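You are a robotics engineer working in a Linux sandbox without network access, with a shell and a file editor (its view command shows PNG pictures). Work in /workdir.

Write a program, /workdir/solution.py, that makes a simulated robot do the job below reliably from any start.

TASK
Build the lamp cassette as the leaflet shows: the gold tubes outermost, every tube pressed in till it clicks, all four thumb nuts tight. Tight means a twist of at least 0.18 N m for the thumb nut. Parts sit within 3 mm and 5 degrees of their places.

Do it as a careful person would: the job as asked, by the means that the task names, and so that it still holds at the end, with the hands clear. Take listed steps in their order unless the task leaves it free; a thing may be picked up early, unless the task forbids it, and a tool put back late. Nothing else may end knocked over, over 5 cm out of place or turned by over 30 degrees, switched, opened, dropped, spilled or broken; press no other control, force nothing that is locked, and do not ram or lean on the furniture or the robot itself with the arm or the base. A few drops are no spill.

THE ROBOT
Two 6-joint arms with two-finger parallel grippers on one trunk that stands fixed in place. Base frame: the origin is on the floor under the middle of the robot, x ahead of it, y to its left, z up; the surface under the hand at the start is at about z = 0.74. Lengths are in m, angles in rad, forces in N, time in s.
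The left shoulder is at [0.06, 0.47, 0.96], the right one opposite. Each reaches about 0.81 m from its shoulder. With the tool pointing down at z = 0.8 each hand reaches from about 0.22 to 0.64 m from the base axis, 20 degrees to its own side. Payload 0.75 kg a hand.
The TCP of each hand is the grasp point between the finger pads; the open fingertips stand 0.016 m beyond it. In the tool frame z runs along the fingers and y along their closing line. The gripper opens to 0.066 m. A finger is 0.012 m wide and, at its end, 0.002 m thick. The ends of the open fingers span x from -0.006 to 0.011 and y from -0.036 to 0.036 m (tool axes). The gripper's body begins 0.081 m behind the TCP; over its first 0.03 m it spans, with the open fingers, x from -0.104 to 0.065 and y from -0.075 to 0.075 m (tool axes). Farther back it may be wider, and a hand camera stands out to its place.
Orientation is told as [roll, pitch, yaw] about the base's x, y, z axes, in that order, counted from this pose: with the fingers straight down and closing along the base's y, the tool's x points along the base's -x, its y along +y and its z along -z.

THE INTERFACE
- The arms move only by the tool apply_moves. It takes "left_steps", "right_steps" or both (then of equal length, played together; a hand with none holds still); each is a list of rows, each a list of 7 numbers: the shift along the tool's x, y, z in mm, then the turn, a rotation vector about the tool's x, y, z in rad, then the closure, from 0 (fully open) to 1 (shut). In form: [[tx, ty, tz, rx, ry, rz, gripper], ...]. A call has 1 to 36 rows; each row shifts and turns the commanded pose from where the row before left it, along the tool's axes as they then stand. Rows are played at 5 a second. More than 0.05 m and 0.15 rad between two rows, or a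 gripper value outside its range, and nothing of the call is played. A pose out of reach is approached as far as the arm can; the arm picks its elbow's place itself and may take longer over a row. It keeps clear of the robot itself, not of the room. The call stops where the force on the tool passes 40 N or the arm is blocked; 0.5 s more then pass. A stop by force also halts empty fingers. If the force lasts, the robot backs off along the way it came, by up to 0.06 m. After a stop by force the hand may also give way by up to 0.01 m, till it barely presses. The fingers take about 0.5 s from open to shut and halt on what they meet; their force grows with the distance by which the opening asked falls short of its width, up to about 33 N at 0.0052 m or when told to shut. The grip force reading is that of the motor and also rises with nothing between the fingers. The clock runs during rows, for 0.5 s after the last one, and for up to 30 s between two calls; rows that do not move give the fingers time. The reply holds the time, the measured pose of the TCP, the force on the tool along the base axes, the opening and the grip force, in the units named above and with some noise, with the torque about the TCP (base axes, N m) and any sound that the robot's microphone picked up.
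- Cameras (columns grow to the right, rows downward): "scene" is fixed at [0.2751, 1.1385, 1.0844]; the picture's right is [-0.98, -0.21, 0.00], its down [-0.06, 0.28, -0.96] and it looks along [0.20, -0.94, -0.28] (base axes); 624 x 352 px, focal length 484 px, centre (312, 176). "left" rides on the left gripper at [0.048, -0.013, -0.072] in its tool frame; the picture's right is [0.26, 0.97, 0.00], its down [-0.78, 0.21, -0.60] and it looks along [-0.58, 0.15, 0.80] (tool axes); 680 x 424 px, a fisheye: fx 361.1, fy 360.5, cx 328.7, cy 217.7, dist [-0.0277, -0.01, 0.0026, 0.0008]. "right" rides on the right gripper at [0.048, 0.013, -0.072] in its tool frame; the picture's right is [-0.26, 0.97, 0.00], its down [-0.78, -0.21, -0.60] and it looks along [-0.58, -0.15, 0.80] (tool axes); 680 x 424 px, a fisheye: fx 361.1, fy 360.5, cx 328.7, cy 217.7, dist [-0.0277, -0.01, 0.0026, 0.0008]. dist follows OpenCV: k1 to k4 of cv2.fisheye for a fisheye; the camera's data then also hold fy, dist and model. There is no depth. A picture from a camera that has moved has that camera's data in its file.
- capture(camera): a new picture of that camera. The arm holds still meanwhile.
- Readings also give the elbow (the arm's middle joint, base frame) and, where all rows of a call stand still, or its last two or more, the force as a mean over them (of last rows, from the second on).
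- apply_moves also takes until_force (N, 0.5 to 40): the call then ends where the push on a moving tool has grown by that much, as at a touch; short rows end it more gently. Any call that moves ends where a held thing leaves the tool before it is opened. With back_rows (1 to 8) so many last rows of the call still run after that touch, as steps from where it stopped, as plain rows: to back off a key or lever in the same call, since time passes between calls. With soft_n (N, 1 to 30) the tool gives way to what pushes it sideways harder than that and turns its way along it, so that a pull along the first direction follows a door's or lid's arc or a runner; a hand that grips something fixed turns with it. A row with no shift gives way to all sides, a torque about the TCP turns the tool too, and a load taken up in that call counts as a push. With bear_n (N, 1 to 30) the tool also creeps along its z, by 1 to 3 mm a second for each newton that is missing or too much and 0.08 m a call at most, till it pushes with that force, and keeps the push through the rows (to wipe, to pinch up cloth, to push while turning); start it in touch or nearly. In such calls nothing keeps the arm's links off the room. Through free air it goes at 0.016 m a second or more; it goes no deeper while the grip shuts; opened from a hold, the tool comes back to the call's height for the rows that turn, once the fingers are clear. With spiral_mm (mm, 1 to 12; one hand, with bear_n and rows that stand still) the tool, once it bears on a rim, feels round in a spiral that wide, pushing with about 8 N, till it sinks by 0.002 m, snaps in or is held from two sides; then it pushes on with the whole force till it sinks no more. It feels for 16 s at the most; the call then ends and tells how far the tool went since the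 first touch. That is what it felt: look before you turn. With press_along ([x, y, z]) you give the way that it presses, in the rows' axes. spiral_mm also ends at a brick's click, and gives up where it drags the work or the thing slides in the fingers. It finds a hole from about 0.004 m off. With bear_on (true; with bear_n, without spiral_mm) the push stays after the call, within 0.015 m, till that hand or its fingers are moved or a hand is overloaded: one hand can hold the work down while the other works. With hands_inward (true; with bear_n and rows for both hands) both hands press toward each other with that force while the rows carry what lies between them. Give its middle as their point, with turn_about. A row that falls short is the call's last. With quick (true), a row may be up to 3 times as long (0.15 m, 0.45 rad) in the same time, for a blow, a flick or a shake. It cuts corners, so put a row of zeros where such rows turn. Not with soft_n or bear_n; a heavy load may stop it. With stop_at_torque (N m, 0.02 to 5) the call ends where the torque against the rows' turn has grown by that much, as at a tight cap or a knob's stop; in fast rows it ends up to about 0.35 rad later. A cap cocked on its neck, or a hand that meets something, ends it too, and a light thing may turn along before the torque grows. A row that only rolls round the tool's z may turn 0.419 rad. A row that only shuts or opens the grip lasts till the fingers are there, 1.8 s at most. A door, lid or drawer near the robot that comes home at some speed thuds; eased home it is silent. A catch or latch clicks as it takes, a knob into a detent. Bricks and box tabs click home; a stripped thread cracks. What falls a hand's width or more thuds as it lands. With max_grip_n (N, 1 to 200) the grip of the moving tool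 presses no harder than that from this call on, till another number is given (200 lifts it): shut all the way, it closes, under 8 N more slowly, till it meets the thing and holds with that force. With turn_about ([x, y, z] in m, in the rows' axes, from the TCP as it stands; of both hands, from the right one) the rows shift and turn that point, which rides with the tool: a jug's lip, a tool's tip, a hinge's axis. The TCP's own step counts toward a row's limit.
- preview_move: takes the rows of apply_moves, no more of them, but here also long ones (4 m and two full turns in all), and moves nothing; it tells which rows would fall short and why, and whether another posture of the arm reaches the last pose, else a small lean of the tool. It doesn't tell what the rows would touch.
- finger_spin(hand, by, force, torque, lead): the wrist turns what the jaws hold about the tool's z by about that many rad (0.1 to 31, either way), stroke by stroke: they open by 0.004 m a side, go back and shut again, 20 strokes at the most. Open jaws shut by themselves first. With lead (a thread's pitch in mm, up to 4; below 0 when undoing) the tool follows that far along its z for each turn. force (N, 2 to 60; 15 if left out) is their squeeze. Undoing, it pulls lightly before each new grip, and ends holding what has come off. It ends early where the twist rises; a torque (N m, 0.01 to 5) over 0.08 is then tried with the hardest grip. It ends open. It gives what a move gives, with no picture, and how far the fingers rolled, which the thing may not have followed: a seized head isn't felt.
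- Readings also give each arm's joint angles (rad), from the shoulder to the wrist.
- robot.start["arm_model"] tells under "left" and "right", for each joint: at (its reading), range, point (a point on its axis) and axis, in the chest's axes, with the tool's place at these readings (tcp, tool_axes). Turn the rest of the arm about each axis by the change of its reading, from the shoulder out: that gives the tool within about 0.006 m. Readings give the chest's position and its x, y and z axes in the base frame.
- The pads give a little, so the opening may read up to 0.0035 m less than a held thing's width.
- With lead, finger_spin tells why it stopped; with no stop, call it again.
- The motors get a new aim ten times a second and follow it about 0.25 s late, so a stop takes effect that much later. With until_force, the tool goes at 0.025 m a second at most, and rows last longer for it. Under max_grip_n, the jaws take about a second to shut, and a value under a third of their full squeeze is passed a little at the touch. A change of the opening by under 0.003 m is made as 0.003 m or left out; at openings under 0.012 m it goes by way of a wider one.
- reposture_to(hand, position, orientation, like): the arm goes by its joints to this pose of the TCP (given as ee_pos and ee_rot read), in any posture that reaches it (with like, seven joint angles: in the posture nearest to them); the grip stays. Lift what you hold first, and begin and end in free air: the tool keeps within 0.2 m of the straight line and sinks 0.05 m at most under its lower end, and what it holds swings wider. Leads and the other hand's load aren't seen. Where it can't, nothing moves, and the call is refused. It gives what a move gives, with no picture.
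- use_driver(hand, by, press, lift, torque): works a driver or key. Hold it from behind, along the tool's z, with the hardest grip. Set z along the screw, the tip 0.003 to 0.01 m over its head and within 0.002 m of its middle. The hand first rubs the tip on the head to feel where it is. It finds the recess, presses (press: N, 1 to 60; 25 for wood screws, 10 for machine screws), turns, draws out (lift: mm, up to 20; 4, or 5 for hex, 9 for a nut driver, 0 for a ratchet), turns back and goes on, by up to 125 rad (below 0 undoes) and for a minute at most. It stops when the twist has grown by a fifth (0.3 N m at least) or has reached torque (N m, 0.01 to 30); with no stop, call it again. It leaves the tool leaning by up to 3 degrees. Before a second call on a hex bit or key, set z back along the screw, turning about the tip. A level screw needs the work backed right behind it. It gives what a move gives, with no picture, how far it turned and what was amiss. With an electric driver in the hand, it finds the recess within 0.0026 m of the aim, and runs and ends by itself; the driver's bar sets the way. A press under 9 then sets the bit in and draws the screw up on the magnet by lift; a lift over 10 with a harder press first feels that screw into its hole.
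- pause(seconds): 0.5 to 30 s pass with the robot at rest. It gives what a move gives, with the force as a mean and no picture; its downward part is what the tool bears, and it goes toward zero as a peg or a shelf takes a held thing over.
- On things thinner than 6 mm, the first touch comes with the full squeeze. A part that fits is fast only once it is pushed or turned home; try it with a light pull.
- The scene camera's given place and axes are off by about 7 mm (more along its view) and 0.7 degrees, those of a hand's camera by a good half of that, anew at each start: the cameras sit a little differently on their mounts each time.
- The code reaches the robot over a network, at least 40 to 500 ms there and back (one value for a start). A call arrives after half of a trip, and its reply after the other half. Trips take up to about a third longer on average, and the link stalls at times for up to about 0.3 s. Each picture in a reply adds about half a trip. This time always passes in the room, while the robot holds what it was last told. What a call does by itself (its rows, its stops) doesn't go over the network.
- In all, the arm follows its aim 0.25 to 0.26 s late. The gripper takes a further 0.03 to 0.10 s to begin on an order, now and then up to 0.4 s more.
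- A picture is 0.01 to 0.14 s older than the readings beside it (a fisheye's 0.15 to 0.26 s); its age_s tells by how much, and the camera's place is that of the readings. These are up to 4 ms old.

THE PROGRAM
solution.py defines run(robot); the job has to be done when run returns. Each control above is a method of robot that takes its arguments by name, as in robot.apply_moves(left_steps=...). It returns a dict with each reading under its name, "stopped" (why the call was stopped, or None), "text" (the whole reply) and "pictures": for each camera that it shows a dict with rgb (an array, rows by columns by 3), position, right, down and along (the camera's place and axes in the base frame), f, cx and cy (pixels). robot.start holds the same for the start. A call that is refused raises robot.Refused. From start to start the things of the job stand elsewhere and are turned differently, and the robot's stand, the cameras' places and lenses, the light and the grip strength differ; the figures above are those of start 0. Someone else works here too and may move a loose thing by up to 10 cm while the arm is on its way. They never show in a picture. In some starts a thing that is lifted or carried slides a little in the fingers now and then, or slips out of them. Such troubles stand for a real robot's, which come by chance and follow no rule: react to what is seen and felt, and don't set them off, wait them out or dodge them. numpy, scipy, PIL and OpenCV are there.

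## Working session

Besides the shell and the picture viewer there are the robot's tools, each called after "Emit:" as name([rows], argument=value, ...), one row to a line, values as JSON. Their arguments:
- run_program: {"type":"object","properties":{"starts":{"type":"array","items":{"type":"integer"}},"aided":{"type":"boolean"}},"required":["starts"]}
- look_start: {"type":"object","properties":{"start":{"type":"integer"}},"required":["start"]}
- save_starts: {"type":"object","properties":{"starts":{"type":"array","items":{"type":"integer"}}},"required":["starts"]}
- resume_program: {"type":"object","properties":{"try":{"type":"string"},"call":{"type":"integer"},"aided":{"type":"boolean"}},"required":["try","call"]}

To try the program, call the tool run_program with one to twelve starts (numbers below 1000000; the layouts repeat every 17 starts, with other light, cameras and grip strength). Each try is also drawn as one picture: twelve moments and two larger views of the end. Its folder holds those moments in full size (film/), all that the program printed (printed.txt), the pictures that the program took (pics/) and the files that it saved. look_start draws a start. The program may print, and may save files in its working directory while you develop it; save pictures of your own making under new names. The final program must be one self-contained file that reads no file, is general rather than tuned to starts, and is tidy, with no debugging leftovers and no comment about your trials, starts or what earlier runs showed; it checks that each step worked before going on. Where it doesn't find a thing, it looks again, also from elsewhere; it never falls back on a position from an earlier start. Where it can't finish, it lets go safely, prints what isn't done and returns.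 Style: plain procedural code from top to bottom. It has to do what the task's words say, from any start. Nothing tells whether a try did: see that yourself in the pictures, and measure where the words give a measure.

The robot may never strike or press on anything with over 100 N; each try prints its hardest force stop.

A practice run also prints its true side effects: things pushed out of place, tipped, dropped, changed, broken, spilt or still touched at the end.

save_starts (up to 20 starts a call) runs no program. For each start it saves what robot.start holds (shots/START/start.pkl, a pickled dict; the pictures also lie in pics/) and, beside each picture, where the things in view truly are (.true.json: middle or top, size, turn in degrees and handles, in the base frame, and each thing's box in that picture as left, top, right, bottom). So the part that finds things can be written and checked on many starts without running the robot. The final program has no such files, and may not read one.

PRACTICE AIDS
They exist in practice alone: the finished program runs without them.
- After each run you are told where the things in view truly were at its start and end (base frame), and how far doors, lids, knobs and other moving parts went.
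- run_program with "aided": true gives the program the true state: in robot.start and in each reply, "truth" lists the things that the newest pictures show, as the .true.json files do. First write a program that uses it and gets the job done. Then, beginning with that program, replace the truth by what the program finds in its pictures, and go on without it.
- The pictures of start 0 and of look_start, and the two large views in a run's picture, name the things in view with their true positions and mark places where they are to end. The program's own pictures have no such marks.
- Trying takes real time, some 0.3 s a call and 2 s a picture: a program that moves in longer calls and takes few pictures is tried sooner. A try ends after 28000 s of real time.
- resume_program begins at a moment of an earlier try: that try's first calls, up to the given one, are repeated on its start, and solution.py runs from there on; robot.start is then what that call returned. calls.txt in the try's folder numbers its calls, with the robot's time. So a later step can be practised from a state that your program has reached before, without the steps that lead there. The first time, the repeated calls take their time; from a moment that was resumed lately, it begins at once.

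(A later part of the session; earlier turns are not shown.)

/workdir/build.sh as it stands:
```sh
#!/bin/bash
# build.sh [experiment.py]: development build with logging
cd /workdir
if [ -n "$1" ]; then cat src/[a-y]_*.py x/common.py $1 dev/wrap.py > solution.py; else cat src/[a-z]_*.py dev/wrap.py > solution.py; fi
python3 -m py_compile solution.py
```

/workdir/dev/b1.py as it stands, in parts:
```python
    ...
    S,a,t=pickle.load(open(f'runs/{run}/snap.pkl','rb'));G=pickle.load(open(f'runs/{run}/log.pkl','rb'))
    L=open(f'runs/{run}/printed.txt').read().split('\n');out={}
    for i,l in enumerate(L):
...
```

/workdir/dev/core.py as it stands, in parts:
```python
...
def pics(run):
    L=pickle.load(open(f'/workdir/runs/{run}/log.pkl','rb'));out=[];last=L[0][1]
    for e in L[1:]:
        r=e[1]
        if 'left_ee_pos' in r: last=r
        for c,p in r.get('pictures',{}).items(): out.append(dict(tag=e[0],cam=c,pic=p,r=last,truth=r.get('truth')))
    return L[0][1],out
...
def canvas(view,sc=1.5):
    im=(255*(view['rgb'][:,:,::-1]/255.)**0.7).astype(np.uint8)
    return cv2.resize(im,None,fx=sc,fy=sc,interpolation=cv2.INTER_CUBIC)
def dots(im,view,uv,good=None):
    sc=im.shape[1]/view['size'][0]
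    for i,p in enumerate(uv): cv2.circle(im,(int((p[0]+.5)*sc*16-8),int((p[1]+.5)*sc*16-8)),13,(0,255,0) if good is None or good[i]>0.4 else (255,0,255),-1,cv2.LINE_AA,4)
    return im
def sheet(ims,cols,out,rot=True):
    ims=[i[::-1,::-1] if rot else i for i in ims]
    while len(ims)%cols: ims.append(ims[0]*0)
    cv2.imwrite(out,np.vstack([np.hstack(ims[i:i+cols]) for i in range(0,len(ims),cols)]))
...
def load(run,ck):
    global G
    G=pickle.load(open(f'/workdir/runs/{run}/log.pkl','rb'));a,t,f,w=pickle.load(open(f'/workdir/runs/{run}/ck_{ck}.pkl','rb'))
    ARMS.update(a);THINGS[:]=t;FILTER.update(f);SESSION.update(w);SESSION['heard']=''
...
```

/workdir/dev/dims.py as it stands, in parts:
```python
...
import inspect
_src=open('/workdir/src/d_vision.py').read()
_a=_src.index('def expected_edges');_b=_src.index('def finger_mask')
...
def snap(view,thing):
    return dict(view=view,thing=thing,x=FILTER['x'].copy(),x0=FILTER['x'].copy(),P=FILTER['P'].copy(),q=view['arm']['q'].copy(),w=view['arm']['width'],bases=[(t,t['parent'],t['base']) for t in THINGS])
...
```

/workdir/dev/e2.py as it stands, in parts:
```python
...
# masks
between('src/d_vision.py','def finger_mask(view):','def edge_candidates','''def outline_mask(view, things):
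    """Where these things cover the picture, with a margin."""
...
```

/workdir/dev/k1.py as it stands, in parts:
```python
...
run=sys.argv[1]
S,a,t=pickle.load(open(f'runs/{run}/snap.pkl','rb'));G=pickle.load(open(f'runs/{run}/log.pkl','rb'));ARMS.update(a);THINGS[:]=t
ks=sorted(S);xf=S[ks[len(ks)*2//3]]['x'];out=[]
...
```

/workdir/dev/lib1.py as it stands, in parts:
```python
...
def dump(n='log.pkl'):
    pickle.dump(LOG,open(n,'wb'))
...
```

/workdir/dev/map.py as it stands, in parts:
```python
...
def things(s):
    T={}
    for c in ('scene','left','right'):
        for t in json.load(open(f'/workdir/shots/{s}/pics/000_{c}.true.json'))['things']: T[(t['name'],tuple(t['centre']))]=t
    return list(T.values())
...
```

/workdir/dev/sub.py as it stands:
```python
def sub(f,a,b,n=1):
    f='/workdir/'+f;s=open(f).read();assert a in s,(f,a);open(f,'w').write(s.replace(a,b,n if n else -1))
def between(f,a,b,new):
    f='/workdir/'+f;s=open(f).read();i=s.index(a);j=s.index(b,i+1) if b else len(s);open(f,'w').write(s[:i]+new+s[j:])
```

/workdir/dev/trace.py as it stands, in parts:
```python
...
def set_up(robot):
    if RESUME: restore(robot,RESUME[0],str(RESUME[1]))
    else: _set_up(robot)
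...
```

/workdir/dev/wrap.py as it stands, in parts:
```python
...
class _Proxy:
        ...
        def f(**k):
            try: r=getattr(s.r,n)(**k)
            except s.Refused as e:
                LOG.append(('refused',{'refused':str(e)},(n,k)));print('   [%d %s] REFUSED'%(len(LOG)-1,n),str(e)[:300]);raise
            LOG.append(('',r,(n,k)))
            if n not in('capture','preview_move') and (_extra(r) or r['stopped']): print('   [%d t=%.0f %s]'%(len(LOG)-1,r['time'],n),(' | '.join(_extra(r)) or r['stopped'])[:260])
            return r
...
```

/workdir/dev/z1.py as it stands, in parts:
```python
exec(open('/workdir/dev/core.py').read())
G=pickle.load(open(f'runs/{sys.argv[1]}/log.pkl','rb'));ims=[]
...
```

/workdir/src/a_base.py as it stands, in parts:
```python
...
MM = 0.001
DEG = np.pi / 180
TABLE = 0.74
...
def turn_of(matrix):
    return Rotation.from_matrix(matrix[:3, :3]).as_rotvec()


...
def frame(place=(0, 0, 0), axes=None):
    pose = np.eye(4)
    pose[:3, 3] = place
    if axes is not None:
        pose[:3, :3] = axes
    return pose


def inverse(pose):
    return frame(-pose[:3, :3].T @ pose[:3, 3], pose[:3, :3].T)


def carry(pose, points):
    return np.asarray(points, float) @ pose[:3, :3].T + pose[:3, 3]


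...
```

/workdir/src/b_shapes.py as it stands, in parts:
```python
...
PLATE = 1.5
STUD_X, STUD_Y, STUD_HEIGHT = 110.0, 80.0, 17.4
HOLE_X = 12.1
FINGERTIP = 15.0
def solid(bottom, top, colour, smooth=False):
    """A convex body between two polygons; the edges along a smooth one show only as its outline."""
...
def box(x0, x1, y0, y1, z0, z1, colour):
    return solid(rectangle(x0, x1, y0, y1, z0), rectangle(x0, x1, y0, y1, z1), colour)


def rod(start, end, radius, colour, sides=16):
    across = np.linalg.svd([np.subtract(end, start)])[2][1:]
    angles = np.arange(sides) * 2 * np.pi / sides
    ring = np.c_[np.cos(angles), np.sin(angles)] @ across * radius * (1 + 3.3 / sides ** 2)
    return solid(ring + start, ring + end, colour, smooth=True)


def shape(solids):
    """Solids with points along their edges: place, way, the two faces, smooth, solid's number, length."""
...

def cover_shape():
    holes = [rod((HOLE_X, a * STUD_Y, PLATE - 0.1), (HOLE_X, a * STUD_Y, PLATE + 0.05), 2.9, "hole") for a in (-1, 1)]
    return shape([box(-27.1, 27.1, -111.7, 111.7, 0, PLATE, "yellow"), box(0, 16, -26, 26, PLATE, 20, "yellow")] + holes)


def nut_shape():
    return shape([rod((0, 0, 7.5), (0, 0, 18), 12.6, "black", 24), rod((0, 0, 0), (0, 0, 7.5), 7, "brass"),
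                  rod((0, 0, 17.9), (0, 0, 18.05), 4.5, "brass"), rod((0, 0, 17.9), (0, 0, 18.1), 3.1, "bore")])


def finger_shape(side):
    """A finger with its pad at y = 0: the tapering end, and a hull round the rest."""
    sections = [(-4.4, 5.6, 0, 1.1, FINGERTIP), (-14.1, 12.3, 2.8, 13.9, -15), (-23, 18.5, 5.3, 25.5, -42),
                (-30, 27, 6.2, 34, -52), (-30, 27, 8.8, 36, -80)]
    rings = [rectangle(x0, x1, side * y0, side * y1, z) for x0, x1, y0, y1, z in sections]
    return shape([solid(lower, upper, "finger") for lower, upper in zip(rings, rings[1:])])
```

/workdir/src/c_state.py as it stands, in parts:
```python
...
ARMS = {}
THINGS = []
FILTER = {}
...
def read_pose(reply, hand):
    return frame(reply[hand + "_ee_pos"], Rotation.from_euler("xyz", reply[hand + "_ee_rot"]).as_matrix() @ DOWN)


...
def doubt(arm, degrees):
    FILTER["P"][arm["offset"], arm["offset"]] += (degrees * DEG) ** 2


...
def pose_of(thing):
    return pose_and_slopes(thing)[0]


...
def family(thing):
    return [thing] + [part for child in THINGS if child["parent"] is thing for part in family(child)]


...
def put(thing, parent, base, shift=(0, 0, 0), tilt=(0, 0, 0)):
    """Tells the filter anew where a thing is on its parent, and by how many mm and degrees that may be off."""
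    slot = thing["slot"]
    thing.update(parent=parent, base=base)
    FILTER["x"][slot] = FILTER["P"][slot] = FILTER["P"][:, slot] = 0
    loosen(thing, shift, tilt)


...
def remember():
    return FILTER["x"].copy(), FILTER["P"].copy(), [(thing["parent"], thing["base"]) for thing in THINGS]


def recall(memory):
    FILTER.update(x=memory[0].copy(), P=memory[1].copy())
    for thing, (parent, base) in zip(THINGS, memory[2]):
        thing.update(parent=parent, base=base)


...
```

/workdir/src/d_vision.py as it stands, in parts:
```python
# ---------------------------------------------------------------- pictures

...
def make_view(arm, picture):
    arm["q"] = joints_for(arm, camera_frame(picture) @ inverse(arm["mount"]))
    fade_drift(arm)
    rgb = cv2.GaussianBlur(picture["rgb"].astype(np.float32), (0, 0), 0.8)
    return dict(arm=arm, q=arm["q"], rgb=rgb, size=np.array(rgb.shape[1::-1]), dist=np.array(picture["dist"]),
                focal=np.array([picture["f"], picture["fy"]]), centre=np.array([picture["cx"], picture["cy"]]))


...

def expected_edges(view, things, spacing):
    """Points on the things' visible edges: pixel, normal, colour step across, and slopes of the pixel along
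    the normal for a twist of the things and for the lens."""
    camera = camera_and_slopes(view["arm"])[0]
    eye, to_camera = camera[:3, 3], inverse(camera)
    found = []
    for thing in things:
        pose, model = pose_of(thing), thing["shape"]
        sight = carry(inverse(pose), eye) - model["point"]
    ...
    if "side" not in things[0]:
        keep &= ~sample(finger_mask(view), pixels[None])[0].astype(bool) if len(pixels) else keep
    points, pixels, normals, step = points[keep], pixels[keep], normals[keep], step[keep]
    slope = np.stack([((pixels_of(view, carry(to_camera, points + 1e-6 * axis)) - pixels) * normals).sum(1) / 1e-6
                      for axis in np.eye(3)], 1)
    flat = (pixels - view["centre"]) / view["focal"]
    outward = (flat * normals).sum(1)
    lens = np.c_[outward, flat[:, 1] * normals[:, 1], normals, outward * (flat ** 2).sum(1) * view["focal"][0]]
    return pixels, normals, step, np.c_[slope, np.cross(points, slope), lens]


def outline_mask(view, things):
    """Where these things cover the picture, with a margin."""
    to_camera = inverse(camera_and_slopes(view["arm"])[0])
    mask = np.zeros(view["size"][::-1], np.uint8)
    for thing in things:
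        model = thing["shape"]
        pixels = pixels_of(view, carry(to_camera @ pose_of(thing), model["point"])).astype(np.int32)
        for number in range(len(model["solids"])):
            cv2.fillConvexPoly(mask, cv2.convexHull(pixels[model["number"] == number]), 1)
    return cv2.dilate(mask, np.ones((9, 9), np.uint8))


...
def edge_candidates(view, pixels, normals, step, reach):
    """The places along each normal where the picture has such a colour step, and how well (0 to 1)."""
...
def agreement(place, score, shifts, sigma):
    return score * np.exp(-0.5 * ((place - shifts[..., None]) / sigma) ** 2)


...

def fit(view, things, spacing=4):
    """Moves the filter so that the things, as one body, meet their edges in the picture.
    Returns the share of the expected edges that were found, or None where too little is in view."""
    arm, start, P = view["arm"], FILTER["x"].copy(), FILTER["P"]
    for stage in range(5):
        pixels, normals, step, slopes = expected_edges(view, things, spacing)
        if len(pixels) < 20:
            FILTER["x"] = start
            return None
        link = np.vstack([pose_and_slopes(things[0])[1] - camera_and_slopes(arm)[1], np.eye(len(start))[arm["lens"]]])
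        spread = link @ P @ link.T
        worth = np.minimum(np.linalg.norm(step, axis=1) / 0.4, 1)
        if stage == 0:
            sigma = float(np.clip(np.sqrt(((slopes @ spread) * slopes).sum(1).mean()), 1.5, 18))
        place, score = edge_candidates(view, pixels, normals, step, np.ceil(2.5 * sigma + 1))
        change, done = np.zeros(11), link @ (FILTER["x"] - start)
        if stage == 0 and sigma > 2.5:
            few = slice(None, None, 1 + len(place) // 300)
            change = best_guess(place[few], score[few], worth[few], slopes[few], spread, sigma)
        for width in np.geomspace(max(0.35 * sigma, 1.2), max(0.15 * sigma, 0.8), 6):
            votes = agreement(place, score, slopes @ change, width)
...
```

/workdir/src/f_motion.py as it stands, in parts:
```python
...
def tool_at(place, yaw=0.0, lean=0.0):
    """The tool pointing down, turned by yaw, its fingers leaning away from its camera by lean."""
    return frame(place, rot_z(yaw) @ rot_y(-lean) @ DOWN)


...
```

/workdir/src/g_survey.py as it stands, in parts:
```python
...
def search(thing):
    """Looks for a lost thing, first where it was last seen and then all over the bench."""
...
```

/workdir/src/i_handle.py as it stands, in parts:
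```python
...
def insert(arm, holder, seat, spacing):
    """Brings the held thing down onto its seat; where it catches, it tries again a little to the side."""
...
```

View /workdir/v/a.png

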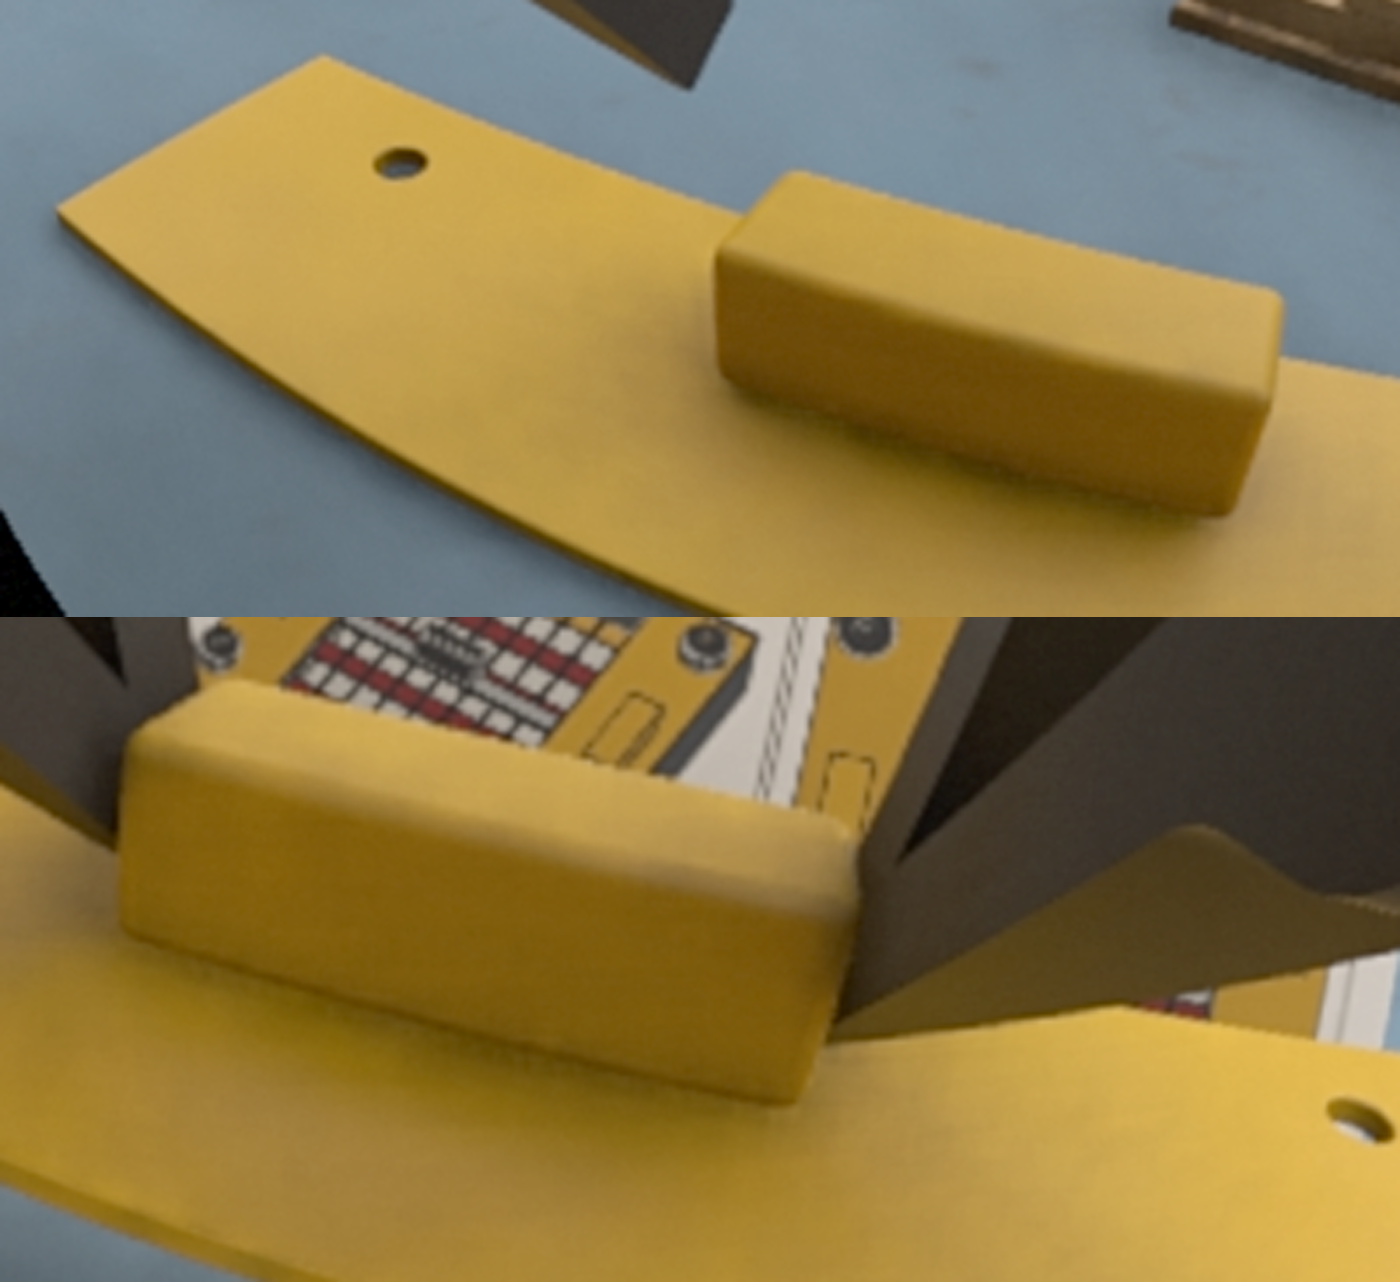

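```bash
cd /workdir && cat > dev/m1.py <<'EOF'
# linear calibration of the cover's edges over many close pictures
exec(open('/workdir/dev/core.py').read())
import re,inspect
src=open('src/d_vision.py').read();i=src.index('def expected_edges');j=src.index('def outline_mask')
exec(src[i:j].replace('def expected_edges','def edges2').replace("np.cross(points, slope), lens]","np.cross(points, slope), lens], points"))
exec(open('dev/m1_model.py').read())
rows=[];ims=[]
for run in sorted(glob.glob('runs/040*')):
    S,a,t=pickle.load(open(f'{run}/snap.pkl','rb'));G=pickle.load(open(f'{run}/log.pkl','rb'));ARMS.update(a);ks=sorted(S);xf=S[min(ks,key=lambda k:abs(k-330))]['x']
    txt=open(run+'/printed.txt').read()
    for m in re.finditer(r'<(\d+)> finger [^|]*\| (?:finger [^|]*\| )*%s(\d+)'%NAME,txt):
        k,idx=int(m.group(1)),int(m.group(2));s=S[k]
        if s['T'][idx][1] is None: continue
        hand=G[k][2][1]['camera'];arm=ARMS[hand];x=s['x'].copy();n=len(x)
        for key in ('seat','lens'): x[arm[key]]=xf[arm[key]]
        FILTER.update(x=x.copy(),P=np.eye(n)*1e-14);arm['width']=s['width'][hand];v=make_view(arm,G[k][1]['pictures'][hand]);FILTER.update(x=x.copy(),P=np.eye(n)*1e-14)
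        th=t[idx];THINGS[:]=[th];th['shape']=MODEL;best=(0,None)
        for tr in range(6):
            put(th,None,s['T'][idx][1],(4,4,4),(2,2,1.5));q=fit(v,[th]) or 0
            if q>best[0]: best=(q,pose_of(th))
        if best[0]<0.7: continue
        put(th,None,best[1]);px,nr,st,sl,pts=edges2(v,[th],3);pl,sc=edge_candidates(v,px,nr,st,6);ag=agreement(pl,sc,np.zeros(len(px)),2.5);r=np.take_along_axis(pl,ag.argmax(1)[:,None],1)[:,0];w=ag.max(1)
        P=carry(inverse(best[1]),pts)/MM;sloc=sl[:,:3]@best[1][:3,:3]*MM
        lean=np.degrees(np.arccos(-pose_of(arm)[2,2]));rows.append((run,k,lean,best[0],P,sloc,sl[:,:6],r,w))
        if lean>25 and len(ims)<4: ims.append(dots(canvas(v,1.2),v,px,agreement(pl,sc,np.zeros(len(px)),1.0).max(1)))
pickle.dump(rows,open('d/m1.pkl','wb'));sheet(ims,2,'v/a.png') if ims else 0
print([(int(r[2]),round(r[3],2)) for r in rows])
H=0;g=0
for run,k,lean,q,P,sloc,J,r,w in rows:
    B=basis(P);names=list(B);A=np.stack([(B[n]*sloc).sum(1) for n in names],1);W=np.sqrt(w)[:,None]
    J=J*W;A=A*W;b=r*W[:,0];Pr=lambda M:M-J@np.linalg.lstsq(J,M,rcond=None)[0];A=Pr(A);b=Pr(b);H=H+A.T@A;g=g+A.T@b
C=np.linalg.inv(H/10+np.eye(len(g))*0.25);c=C@g/10
print(' | '.join('%s %.2f+-%.2f'%(n,v,s) for n,v,s in zip(names,c,np.sqrt(np.diag(C)))))
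EOF
cat > dev/m1_model.py <<'EOF'
NAME='cover'
X0,X1,TOP,HY,R=0,16,20,26,2
def profile(y):
    a=np.linspace(0,np.pi/2,5)
    return [(X0,y,TOP-R-1)]+[(X0+R-R*np.cos(t),y,TOP-R+R*np.sin(t)) for t in a]+[(X1-R+R*np.sin(t),y,TOP-R+R*np.cos(t)) for t in a]+[(X1,y,TOP-R-1)]
holes = [rod((HOLE_X, a * STUD_Y, PLATE - 0.1), (HOLE_X, a * STUD_Y, PLATE + 0.05), 2.9, "hole") for a in (-1, 1)]
pr=lambda y:profile(y)[1:-1]
MODEL=shape([box(-27.1, 27.1, -111.7, 111.7, 0, PLATE, "yellow"), box(X0, X1, -HY, HY, PLATE, TOP-R, "yellow"),solid(pr(-HY+0.5),pr(HY-0.5),'yellow',True)] + holes)
def basis(P):
    x,y,z=P.T;ex,ey,ez=np.eye(3);f=lambda m,e:np.outer(m,e)
    hand=(abs(y)<HY+0.5)&(x>X0-0.5)&(x<X1+0.5);hole=(abs(abs(y)-80)<4)&(abs(x-HOLE_X)<4);plate=~hand&~hole
    return dict(w=f(plate*np.sign(x)*(abs(x)>27),ex),zbot=f(plate*(z<0.1),ez),holex=f(hole,ex),holey=f(hole*np.sign(y),ey),holez=f(hole,ez),holer=f(hole,ex)*(x-HOLE_X)[:,None]/3+f(hole,ey)*(y-np.sign(y)*80)[:,None]/3,
      x0=f(hand*(x<8),ex),x1=f(hand*(x>8),ex),top=f(hand*(z>17.9),ez),foot=f(hand*(z<PLATE+0.1),ez),hy=f(hand*np.sign(y)*(abs(y)>HY-0.6),ey))
EOF
python3 dev/m1.py
```

```text
[(0, 0.93), (0, 0.88), (0, 0.95), (0, 0.93), (0, 0.87), (0, 0.89), (0, 0.96), (0, 0.9), (4, 0.94), (4, 0.94), (4, 0.96), (4, 0.96), (5, 0.85), (4, 0.91), (10, 0.86), (10, 0.94), (20, 0.93), (20, 0.91), (0, 0.93), (0, 0.78), (1, 0.93), (0, 0.92), (2, 0.92), (1, 0.93), (0, 0.92), (27, 0.84), (29, 0.88), (32, 0.94), (34, 0.85), (34, 0.95), (33, 0.88), (29, 0.82), (30, 1.0), (29, 0.83), (30, 0.89), (30, 0.87), (30, 0.85), (28, 0.92), (31, 0.88), (35, 0.9), (3, 0.94), (0, 0.95), (4, 0.93), (5, 0.92)]
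w 0.19+-0.04 | zbot 0.04+-0.12 | holex 0.07+-0.07 | holey 0.01+-0.11 | holez -0.43+-0.13 | holer 0.07+-0.05 | x0 -0.67+-0.06 | x1 -0.29+-0.06 | top -0.39+-0.09 | foot 0.18+-0.13 | hy -0.32+-0.06
```

View /workdir/v/a.png

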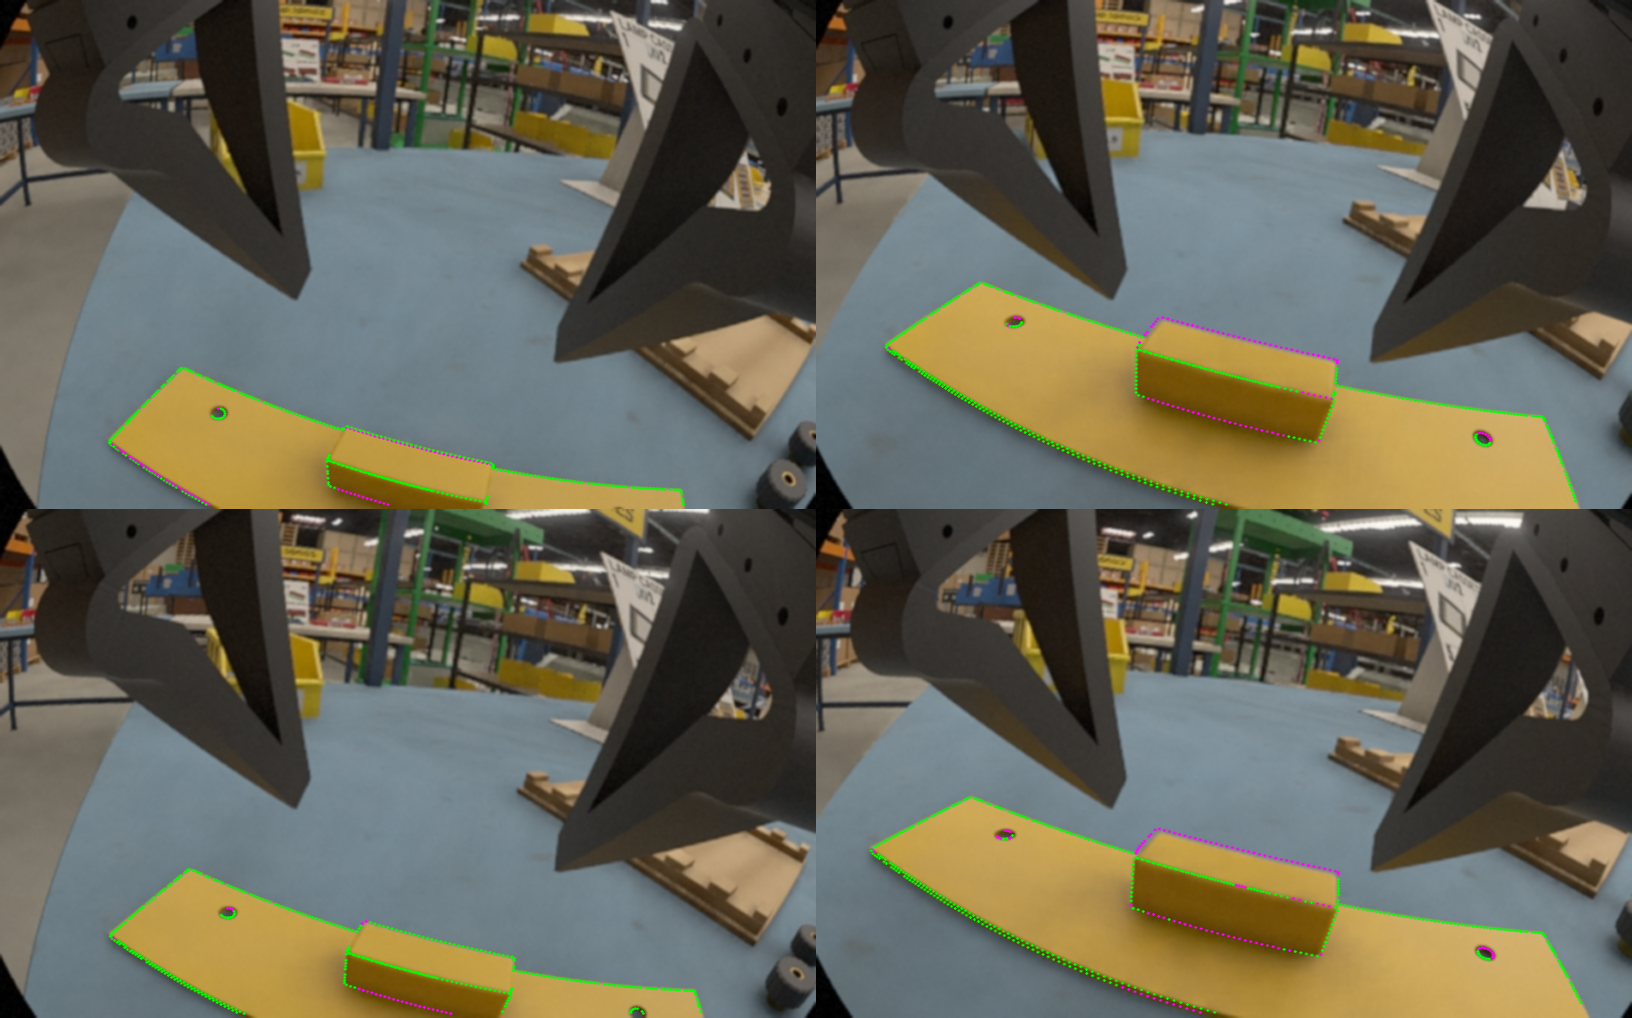

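```bash
cd /workdir && sed -i 's/^X0,X1,TOP,HY,R=.*/X0,X1,TOP,HY,R=eval(os.environ["H"])/' dev/m1_model.py && for h in "-1,15,19,25.7,2" "-1,14.5,19.5,25.7,2"; do H=$h OMP_NUM_THREADS=1 python3 dev/m1.py > /tmp/o_$h & done; wait; cat /tmp/o_*; rm /tmp/o_*
```

```text
[(0, 0.93), (0, 0.73), (0, 0.92), (0, 0.91), (0, 0.93), (0, 0.94), (0, 0.93), (0, 0.88), (0, 0.94), (0, 0.96), (4, 0.94), (4, 0.94), (4, 0.95), (4, 0.94), (5, 0.91), (4, 0.89), (10, 0.95), (10, 0.9), (20, 0.91), (20, 0.92), (0, 0.88), (0, 0.92), (1, 0.84), (0, 0.92), (2, 0.85), (1, 0.91), (0, 0.91), (27, 0.84), (29, 0.93), (32, 0.94), (34, 0.91), (34, 0.87), (33, 0.9), (29, 0.8), (30, 1.0), (29, 0.83), (30, 0.89), (30, 0.85), (30, 0.87), (28, 0.84), (31, 0.88), (35, 0.9), (3, 0.95), (0, 0.96), (4, 0.91), (5, 0.91)]
w 0.32+-0.03 | zbot -0.08+-0.12 | holex 0.17+-0.07 | holey 0.03+-0.11 | holez -0.56+-0.13 | holer 0.09+-0.05 | x0 -0.18+-0.06 | x1 1.01+-0.06 | top -0.12+-0.09 | foot 0.49+-0.13 | hy -0.06+-0.05
[(0, 0.93), (0, 0.73), (0, 0.93), (0, 0.91), (0, 0.94), (0, 0.96), (0, 0.94), (0, 0.89), (0, 0.95), (0, 0.97), (4, 0.95), (4, 0.94), (4, 0.97), (4, 0.95), (5, 0.91), (4, 0.9), (10, 0.93), (10, 0.93), (20, 0.97), (20, 0.9), (0, 0.93), (0, 0.96), (1, 0.9), (0, 0.92), (2, 0.9), (1, 0.92), (0, 0.91), (27, 0.84), (29, 0.91), (32, 0.93), (34, 0.89), (34, 0.88), (33, 0.88), (29, 0.8), (30, 1.0), (29, 0.84), (30, 0.87), (30, 0.86), (30, 0.85), (28, 0.85), (31, 0.87), (35, 0.9), (3, 0.95), (0, 0.96), (4, 0.93), (5, 0.94)]
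w 0.41+-0.03 | zbot -0.09+-0.12 | holex 0.26+-0.07 | holey 0.05+-0.11 | holez -0.58+-0.14 | holer 0.10+-0.05 | x0 -0.08+-0.05 | x1 0.76+-0.06 | top 0.07+-0.09 | foot 0.25+-0.12 | hy -0.00+-0.05
```

```bash
cd /workdir && rm -rf src_bak2 && cp -r src src_bak2 && cat > dev/e40.py <<'EOF'
exec(open('/workdir/dev/sub.py').read())
sub('src/b_shapes.py','''    sections = [(-4.4, 5.6, 0, 1.1, FINGERTIP), (-14.1, 12.3, 2.8, 13.9, -15), (-23, 18.5, 5.3, 25.5, -42),
                (-30, 27, 6.2, 34, -52), (-30, 27, 8.8, 36, -80)]''','''    sections = [(-1.9, 8.1, 0, 1.1, FINGERTIP), (-11.6, 14.8, 2.8, 13.9, -15), (-20.5, 21, 5.3, 25.5, -42),
                (-27.5, 29.5, 6.2, 34, -52), (-27.5, 29.5, 8.8, 36, -80)]''')
between('src/b_shapes.py','def cover_shape','def nut_shape','''def cover_shape():
    holes = [rod((HOLE_X, a * STUD_Y, PLATE - 0.1), (HOLE_X, a * STUD_Y, PLATE + 0.05), 2.9, "hole") for a in (-1, 1)]
    arcs = [(7.25 + (6.35 if angle < 1.6 else -6.35) + 2 * np.cos(angle), 17.2 + 2 * np.sin(angle))
            for angle in np.r_[0:90:4j, 92:180:4j] * DEG]
    crown = solid([(x, -25.2, z) for x, z in arcs], [(x, 25.2, z) for x, z in arcs], "yellow", smooth=True)
    return shape([box(-27.3, 27.3, -111.7, 111.7, 0, PLATE, "yellow"), box(-1.1, 15.6, -25.7, 25.7, PLATE, 17.2, "yellow"), crown] + holes)


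''')
EOF
python3 dev/e40.py
cat > dev/q2.py <<'EOF'
# quality of true and of displaced hypotheses, on logged pictures
exec(open('/workdir/dev/core.py').read())
import re
if os.environ.get('PATCH'): exec(open(os.environ['PATCH']).read())
rng=np.random.default_rng(1);OUT=[]
for run in sys.argv[2:]:
    S,a,t=pickle.load(open(f'runs/{run}/snap.pkl','rb'));G=pickle.load(open(f'runs/{run}/log.pkl','rb'));ARMS.update(a);THINGS[:]=t
    for th in t:
        if th['name']=='cover': th['shape']=cover_shape()
    txt=open(f'runs/{run}/printed.txt').read();cases=[]
    for m in re.finditer(r'<(\d+)> (.*)',txt):
        for nm,idx in set(re.findall(r'(housing|cradle|guard|cover|nut|ruby|gold)(\d+) 0?[.\d]',m.group(2))): cases.append((int(m.group(1)),nm,int(idx)))
    cases=sorted(set(cases));keep=dict(housing=0.3,cradle=0.25,guard=0.4,cover=0.15,nut=0.06,ruby=0.1,gold=0.1)
    for k,nm,idx in cases:
        if rng.random()>keep[nm] or k not in S or S[k]['T'][idx][1] is None: continue
        s=S[k];hand=G[k][2][1]['camera'];arm=ARMS[hand];n=len(s['x']);arm['width']=s['width'][hand]
        FILTER.update(x=s['x'].copy(),P=np.eye(n)*1e-14);v=make_view(arm,G[k][1]['pictures'][hand]);FILTER.update(x=s['x'].copy(),P=np.eye(n)*1e-14)
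        for th,(_,p) in zip(THINGS,s['T']): th.update(parent=None,base=p);FILTER['x'][th['slot']]=0
        th=THINGS[idx];P0=th['base'];c=carry(P0,(th['shape']['low']+th['shape']['high'])/2)
        T=[q for q in G[k][1]['truth'] if nm in q['name'] and np.linalg.norm((q['centre']-c)[:2])<0.02]
        if not T: continue
        held=np.linalg.norm(carry(inverse(pose_of(arm)),c))<0.03
        if nm in('housing','cradle'):
            for o in THINGS:
                if o is not th and o['base'] is not None and 0.01<o['base'][2,3]-TABLE<0.056 and np.abs(carry(inverse(P0),o['base'][:3,3]))[:2].max()<0.12: o.update(parent=th,base=inverse(P0)@o['base'])
        doubt(arm,0.15);mem=remember();res=[]
        for tr in range(3):
            ang=rng.choice(4)*np.pi/2+rng.normal()*0.3*(tr-1);d=0 if tr==0 else rng.uniform(0.02,0.1)
            put(th,None,P0@frame([d*np.cos(ang),d*np.sin(ang),0]),(2,2,0.3),(0.1,0.1,0.5*bool(th['period'])));q=fit(v,family(th))
            res.append(q or 0 if tr==0 or np.linalg.norm((pose_of(th)-P0)[:3,3])>0.008 else 0);recall(mem)
        OUT.append((nm+('*' if held else '^' if pose_of(arm)[2,3]>TABLE+0.18 else ''),run,k,res))
pickle.dump(OUT,open(sys.argv[1],'wb'))
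EOF
cat > dev/q3.py <<'EOF'
import pickle,sys,numpy as np
np.set_printoptions(precision=2,suppress=True)
O=sum([pickle.load(open(f,'rb')) for f in sys.argv[1:]],[])
for nm in sorted({o[0] for o in O}):
    R=np.array([o[3] for o in O if o[0]==nm]);R=R[R[:,0]>0]
    if len(R)>3: print('%-9s'%nm,len(R),'true',np.percentile(R[:,0],[0,5,20,50]),'false',np.percentile(R[:,1:],[50,80,95,100]))
EOF
export OMP_NUM_THREADS=1; time (python3 dev/q2.py d/qa1.pkl 040_start103 040_start105 040_start106 & python3 dev/q2.py d/qa2.pkl 040_start112 040_start113 040_start114; wait); python3 dev/q3.py d/qa?.pkl
```

```text
cover     5 true [0.88 0.9  0.95 0.98] false [0.26 0.59 0.6  0.6 ]
cover*    10 true [0.63 0.63 0.64 0.7 ] false [0.17 0.4  0.53 0.66]
cover^    11 true [0.99 0.99 0.99 1.  ] false [0.14 0.55 0.64 0.73]
cradle    14 true [0.73 0.79 0.91 0.94] false [0.22 0.48 0.61 0.65]
cradle^   15 true [0.86 0.86 0.87 0.9 ] false [0.26 0.47 0.49 0.75]
gold      4 true [0.96 0.96 0.97 0.98] false [0.1  0.14 0.46 0.63]
gold*     6 true [0.96 0.97 0.99 1.  ] false [0.56 0.79 0.87 0.87]
guard     6 true [0.89 0.91 0.94 0.96] false [0.52 0.73 0.77 0.81]
guard*    24 true [0.64 0.73 0.78 0.88] false [0.53 0.61 0.78 0.89]
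guard^    19 true [0.07 0.22 0.75 0.83] false [0.39 0.54 0.63 0.71]
housing   221 true [0.6  0.67 0.76 0.83] false [0.29 0.45 0.59 0.85]
housing*  4 true [0.79 0.79 0.81 0.83] false [0.31 0.4  0.44 0.46]
housing^  17 true [0.82 0.84 0.89 0.92] false [0.28 0.42 0.53 0.54]
nut       6 true [0.88 0.89 0.95 0.96] false [0.   0.03 0.1  0.17]
nut*      19 true [0.79 0.79 0.86 0.91] false [0.01 0.13 0.22 0.3 ]
nut^      12 true [0.79 0.8  0.84 0.96] false [0.   0.01 0.06 0.11]
ruby      6 true [0.93 0.94 0.98 0.99] false [0.31 0.69 0.83 0.89]
ruby*     13 true [0.93 0.94 0.95 0.99] false [0.61 0.79 0.93 1.  ]
real	1m7.671s
user	2m0.682s
sys	0m1.990s
```

```bash
cd /workdir && cat > dev/pt1.py <<'EOF'
_s=open('/workdir/src/d_vision.py').read();_s=_s[_s.index('def fit('):]
def rarity(rows):
    share=(np.linalg.svd(rows,full_matrices=False)[0]**2).sum(1);return np.minimum((share/share.mean())**float(os.environ['PW']),3)
exec(_s.replace("/ 0.4, 1)\n","/ 0.4, 1)*rarity(%s)\n"%os.environ['RW']))
EOF
export OMP_NUM_THREADS=1; for cfg in "normals 1" "slopes[:,:3] 1" "slopes[:,:6] 0.7"; do set -- $cfg; export RW=$1 PW=$2; (PATCH=dev/pt1.py python3 dev/q2.py d/qb1.pkl 040_start103 040_start105 040_start106 & PATCH=dev/pt1.py python3 dev/q2.py d/qb2.pkl 040_start112 040_start113 040_start114; wait); echo $cfg; python3 dev/q3.py d/qb?.pkl | grep -v "gold\|ruby\*\|housing\*"; done
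```

```text
normals 1
cover     5 true [0.92 0.93 0.97 0.98] false [0.22 0.38 0.42 0.43]
cover*    10 true [0.71 0.72 0.76 0.79] false [0.16 0.3  0.49 0.53]
cover^    11 true [0.96 0.97 0.98 1.  ] false [0.12 0.38 0.48 0.57]
cradle    14 true [0.73 0.78 0.87 0.91] false [0.23 0.43 0.51 0.61]
cradle^   15 true [0.86 0.87 0.88 0.89] false [0.29 0.53 0.56 0.73]
guard     6 true [0.86 0.87 0.9  0.94] false [0.48 0.74 0.77 0.79]
guard*    24 true [0.65 0.69 0.71 0.83] false [0.49 0.56 0.75 0.82]
guard^    19 true [0.05 0.4  0.79 0.88] false [0.33 0.44 0.6  0.61]
housing   221 true [0.61 0.66 0.77 0.83] false [0.29 0.43 0.57 0.85]
housing^  17 true [0.82 0.84 0.89 0.92] false [0.28 0.44 0.53 0.56]
nut       6 true [0.89 0.9  0.95 0.96] false [0.   0.03 0.13 0.18]
nut*      19 true [0.78 0.79 0.87 0.91] false [0.01 0.12 0.23 0.27]
nut^      12 true [0.79 0.8  0.84 0.96] false [0.   0.01 0.06 0.1 ]
ruby      6 true [0.89 0.91 0.96 0.97] false [0.29 0.6  0.71 0.74]
slopes[:,:3] 1
cover     5 true [0.92 0.93 0.97 0.98] false [0.23 0.36 0.41 0.42]
cover*    10 true [0.66 0.71 0.78 0.81] false [0.17 0.32 0.49 0.55]
cover^    11 true [0.95 0.96 0.98 1.  ] false [0.11 0.34 0.51 0.68]
cradle    14 true [0.74 0.79 0.88 0.92] false [0.25 0.42 0.59 0.62]
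cradle^   15 true [0.86 0.86 0.87 0.89] false [0.3  0.48 0.55 0.73]
guard     6 true [0.85 0.86 0.89 0.93] false [0.56 0.73 0.76 0.77]
guard*    24 true [0.68 0.7  0.72 0.82] false [0.5  0.57 0.75 0.79]
guard^    19 true [0.05 0.39 0.79 0.89] false [0.36 0.45 0.59 0.61]
housing   221 true [0.62 0.67 0.75 0.83] false [0.28 0.4  0.55 0.83]
housing^  17 true [0.82 0.83 0.88 0.91] false [0.28 0.44 0.53 0.55]
nut       6 true [0.88 0.9  0.95 0.96] false [0.   0.03 0.14 0.15]
nut*      19 true [0.79 0.81 0.88 0.91] false [0.   0.12 0.21 0.26]
nut^      12 true [0.83 0.84 0.87 0.96] false [0.   0.01 0.08 0.11]
ruby      6 true [0.89 0.9  0.96 0.97] false [0.27 0.54 0.74 0.83]
slopes[:,:6] 0.7
cover     5 true [0.91 0.93 0.96 0.98] false [0.23 0.47 0.48 0.49]
cover*    10 true [0.65 0.69 0.76 0.79] false [0.16 0.36 0.55 0.55]
cover^    11 true [0.97 0.98 0.99 1.  ] false [0.14 0.45 0.55 0.65]
cradle    14 true [0.74 0.79 0.88 0.91] false [0.21 0.43 0.55 0.65]
cradle^   15 true [0.86 0.86 0.87 0.9 ] false [0.25 0.47 0.52 0.71]
guard     6 true [0.83 0.85 0.91 0.94] false [0.46 0.7  0.76 0.79]
guard*    24 true [0.66 0.69 0.72 0.83] false [0.49 0.55 0.74 0.83]
guard^    19 true [0.06 0.33 0.78 0.87] false [0.37 0.46 0.6  0.62]
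housing   221 true [0.61 0.65 0.76 0.82] false [0.27 0.39 0.55 0.82]
housing^  17 true [0.82 0.82 0.88 0.91] false [0.26 0.41 0.49 0.51]
nut       6 true [0.86 0.88 0.92 0.95] false [0.   0.04 0.13 0.18]
nut*      19 true [0.74 0.83 0.87 0.89] false [0.   0.12 0.2  0.26]
nut^      12 true [0.78 0.78 0.82 0.96] false [0.   0.02 0.06 0.17]
ruby      6 true [0.91 0.92 0.97 0.97] false [0.23 0.58 0.73 0.78]
```

```bash
cd /workdir && python3 - <<'EOF'
import pickle,numpy as np
G=pickle.load(open('/workdir/runs/040_start117/log.pkl','rb'))
for i in list(range(1021,1030))+[1040,1041,1042,1044]:
    e=G[i];r=e[1]
    print(i,e[2][0],np.round(e[2][1].get('position',[]),3),np.round(e[2][1].get('orientation',[]),2),r.get('left_ee_pos'),r.get('left_ee_rot'),r.get('left_joint angles'),r.get('refused'))
print([t['centre'] for t in G[1025][1]['truth'] if 'nut' in t['name']])
for k,v in G[0][1].items():
    if 'chest' in k: print(k,v)
EOF
cat x/common.py | head -30; python3 - <<'EOF'
import sys;sys.path.insert(0,'/workdir/dev');import os;os.chdir('/workdir')
import map as M
for s in range(17): print(s,[t['centre'][:2] for t in M.things(s) if 'nut' in t['name']],[t['centre'][:2]+[t['yaw']] for t in M.things(s) if 'housing' in t['name']])
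EOF
```

```text
1021 apply_moves [] [] [0.1963, 0.3197, 0.8516] [-0.033, 0.316, -0.421] [0.714, -0.017, 0.0, 2.409, 0.141, 1.049, 0.208] None
1022 reposture_to [0.199 0.317 0.832] [-0.04  0.32 -0.4 ] None None None it found no way there; nothing moved
1023 apply_moves [] [] [0.1964, 0.32, 0.8502] [-0.033, 0.314, -0.421] [0.714, -0.014, 0.0, 2.41, 0.141, 1.042, 0.208] None
1024 pause [] [] [0.1961, 0.3202, 0.85] [-0.033, 0.316, -0.421] [0.714, -0.012, 0.0, 2.412, 0.141, 1.042, 0.208] None
1025 capture [] [] None None None None
1026 apply_moves [] [] [0.1959, 0.3205, 0.8498] [-0.032, 0.316, -0.421] [0.714, -0.012, 0.0, 2.412, 0.141, 1.042, 0.208] None
1027 apply_moves [] [] [0.2021, 0.3157, 0.8544] [-0.037, 0.307, -0.422] [0.71, -0.012, 0.0, 2.386, 0.14, 1.056, 0.206] None
1028 reposture_to [0.204 0.312 0.835] [-0.05  0.3  -0.4 ] [0.2048, 0.3111, 0.8368] [-0.047, 0.299, -0.409] [0.709, 0.047, 0.0, 2.395, 0.159, 0.979, 0.199] None
1029 pause [] [] [0.2046, 0.3115, 0.8359] [-0.047, 0.3, -0.407] [0.707, 0.049, 0.0, 2.396, 0.162, 0.977, 0.197] None
1040 reposture_to [0.202 0.317 0.765] [-0.02  0.3  -0.39] [0.2076, 0.3136, 0.7671] [-0.021, 0.29, -0.386] [0.71, 0.284, 0.0, 2.426, 0.173, 0.707, 0.18] None
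1041 apply_moves [] [] [0.2063, 0.3145, 0.7848] [-0.012, 0.323, -0.412] [0.716, 0.237, 0.0, 2.405, 0.147, 0.812, 0.188] None
1042 reposture_to [0.201 0.317 0.765] [-0.03  0.31 -0.39] [0.2062, 0.3148, 0.7804] [-0.013, 0.327, -0.407] [0.714, 0.255, 0.0, 2.405, 0.154, 0.798, 0.183] None
1044 reposture_to [0.199 0.315 0.835] [-0.05  0.31 -0.41] None None None it found no way there; nothing moved
[[0.21, 0.402, 0.749], [0.23, 0.479, 0.749], [0.49, -0.042, 0.803], [0.203, 0.315, 0.749]]
chest position [0.0001, -0.0001, 0.96]
chest axes [[1.0, -0.0002, 0.0], [0.0002, 1.0, 0.0], [0.0, 0.0, 1.0]]
0 [[0.324, 0.428], [0.308, 0.189], [0.285, 0.055], [0.302, 0.272]] [[0.486, 0.05, 180.0]]
1 [[0.404, 0.406], [0.343, 0.35], [0.398, 0.298], [0.362, 0.188]] [[0.536, 0.099, -94.0]]
2 [[0.246, 0.365], [0.248, 0.17], [0.404, 0.446], [0.265, 0.254]] [[0.433, 0.06, -92.0]]
3 [[0.309, 0.302], [0.366, 0.566], [0.366, 0.493], [0.637, 0.094]] [[0.46, 0.1, -90.0]]
4 [[0.344, 0.512], [0.566, 0.669], [0.378, 0.363], [0.476, 0.633]] [[0.503, 0.149, 80.0]]
5 [[0.597, 0.343], [0.245, 0.406], [0.259, 0.202], [0.265, 0.043]] [[0.443, 0.047, -85.0]]
6 [[0.312, 0.127], [0.317, 0.348], [0.32, 0.436], [0.351, 0.262]] [[0.485, 0.032, -97.0]]
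7 [[0.259, 0.123], [0.667, 0.391], [0.247, 0.489], [0.26, 0.246]] [[0.443, 0.106, -88.0]]
8 [[0.406, 0.609], [0.254, 0.24], [0.27, 0.181], [0.251, 0.013]] [[0.446, 0.093, -84.0]]
9 [[0.379, 0.487], [0.326, 0.373], [0.332, 0.28], [0.321, 0.161]] [[0.512, 0.107, 1.0]]
10 [[0.34, 0.509], [0.379, 0.422], [0.339, 0.318], [0.384, 0.307]] [[0.481, 0.097, -89.0]]
11 [[0.287, 0.39], [0.289, 0.466], [0.377, 0.443], [0.308, 0.261]] [[0.484, 0.038, -19.0]]
12 [[0.5, 0.719], [0.341, 0.581], [0.407, 0.507], [0.348, 0.524]] [[0.521, 0.173, -79.0]]
13 [[0.285, 0.311], [0.306, -0.037], [0.313, 0.223], [0.297, 0.403]] [[0.482, 0.03, -85.0]]
14 [[0.391, 0.473], [0.389, 0.425], [0.357, 0.142], [0.35, 0.215]] [[0.516, 0.086, -1.0]]
15 [[0.21, 0.402], [0.23, 0.479], [0.51, 0.266], [0.203, 0.315]] [[0.325, 0.153, 179.0]]
16 [[0.266, 0.442], [0.376, 0.578], [0.267, 0.494], [0.247, 0.254]] [[0.399, 0.074, -1.0]]
```

```bash
cd /workdir && ls x; grep -l preview x/* | head; cat > x/trunk.py <<'EOF'
import re
bring_housing_near=sort_tubes=install=tighten_nut=plan_part=plan_twist=lambda *a:None
def run(robot):
    set_up(robot);R=[]
    for hand in ('left',):
        arm=ARMS[hand];here=read_pose(robot.start,hand)
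        for z in (0.76,0.84):
          for y in (0.0,0.15,0.25,0.32,0.40,0.48):
            for lean in (-25,0,25):
                line=[]
                for yaw in (-135,-90,-45,0,45,90):
                    a=tool_at([0.27,y,z],yaw*DEG,lean*DEG);m=tool_at([0.33,y,0.9],yaw*DEG/2,0);steps=[inverse(here)@m,inverse(m)@a]
                    rows=[list(np.r_[s[:3,3]/MM,turn_of(s),0]) for s in steps]+[list(np.r_[a[:3,:3].T@[-4,0,0],0,0,0,0])]*33
                    t=robot.preview_move(left_steps=rows)['text'];f=re.search(r'row (\d+): the arm would meet the robot',t)
                    v=0.27-0.004*(int(f.group(1))-2) if f else np.nan;R.append((y,z,lean,yaw,v,t));line.append(v)
                print(z,y,lean,np.round(np.array(line)*1000))
    print(t);_pk.dump(R,open('trunk.pkl','wb'))
EOF
./build.sh x/trunk.py
```

```text
common.py
cover2.py
cover3.py
cover4.py
guard1.py
noise.py
nut1.py
nut2.py
nut3.py
nut4.py
push.py
push2.py
raw.py
repost.py
servo.py
survey.py
sv.py
trunk.py
tube1.py
x/sv.py
x/trunk.py
```

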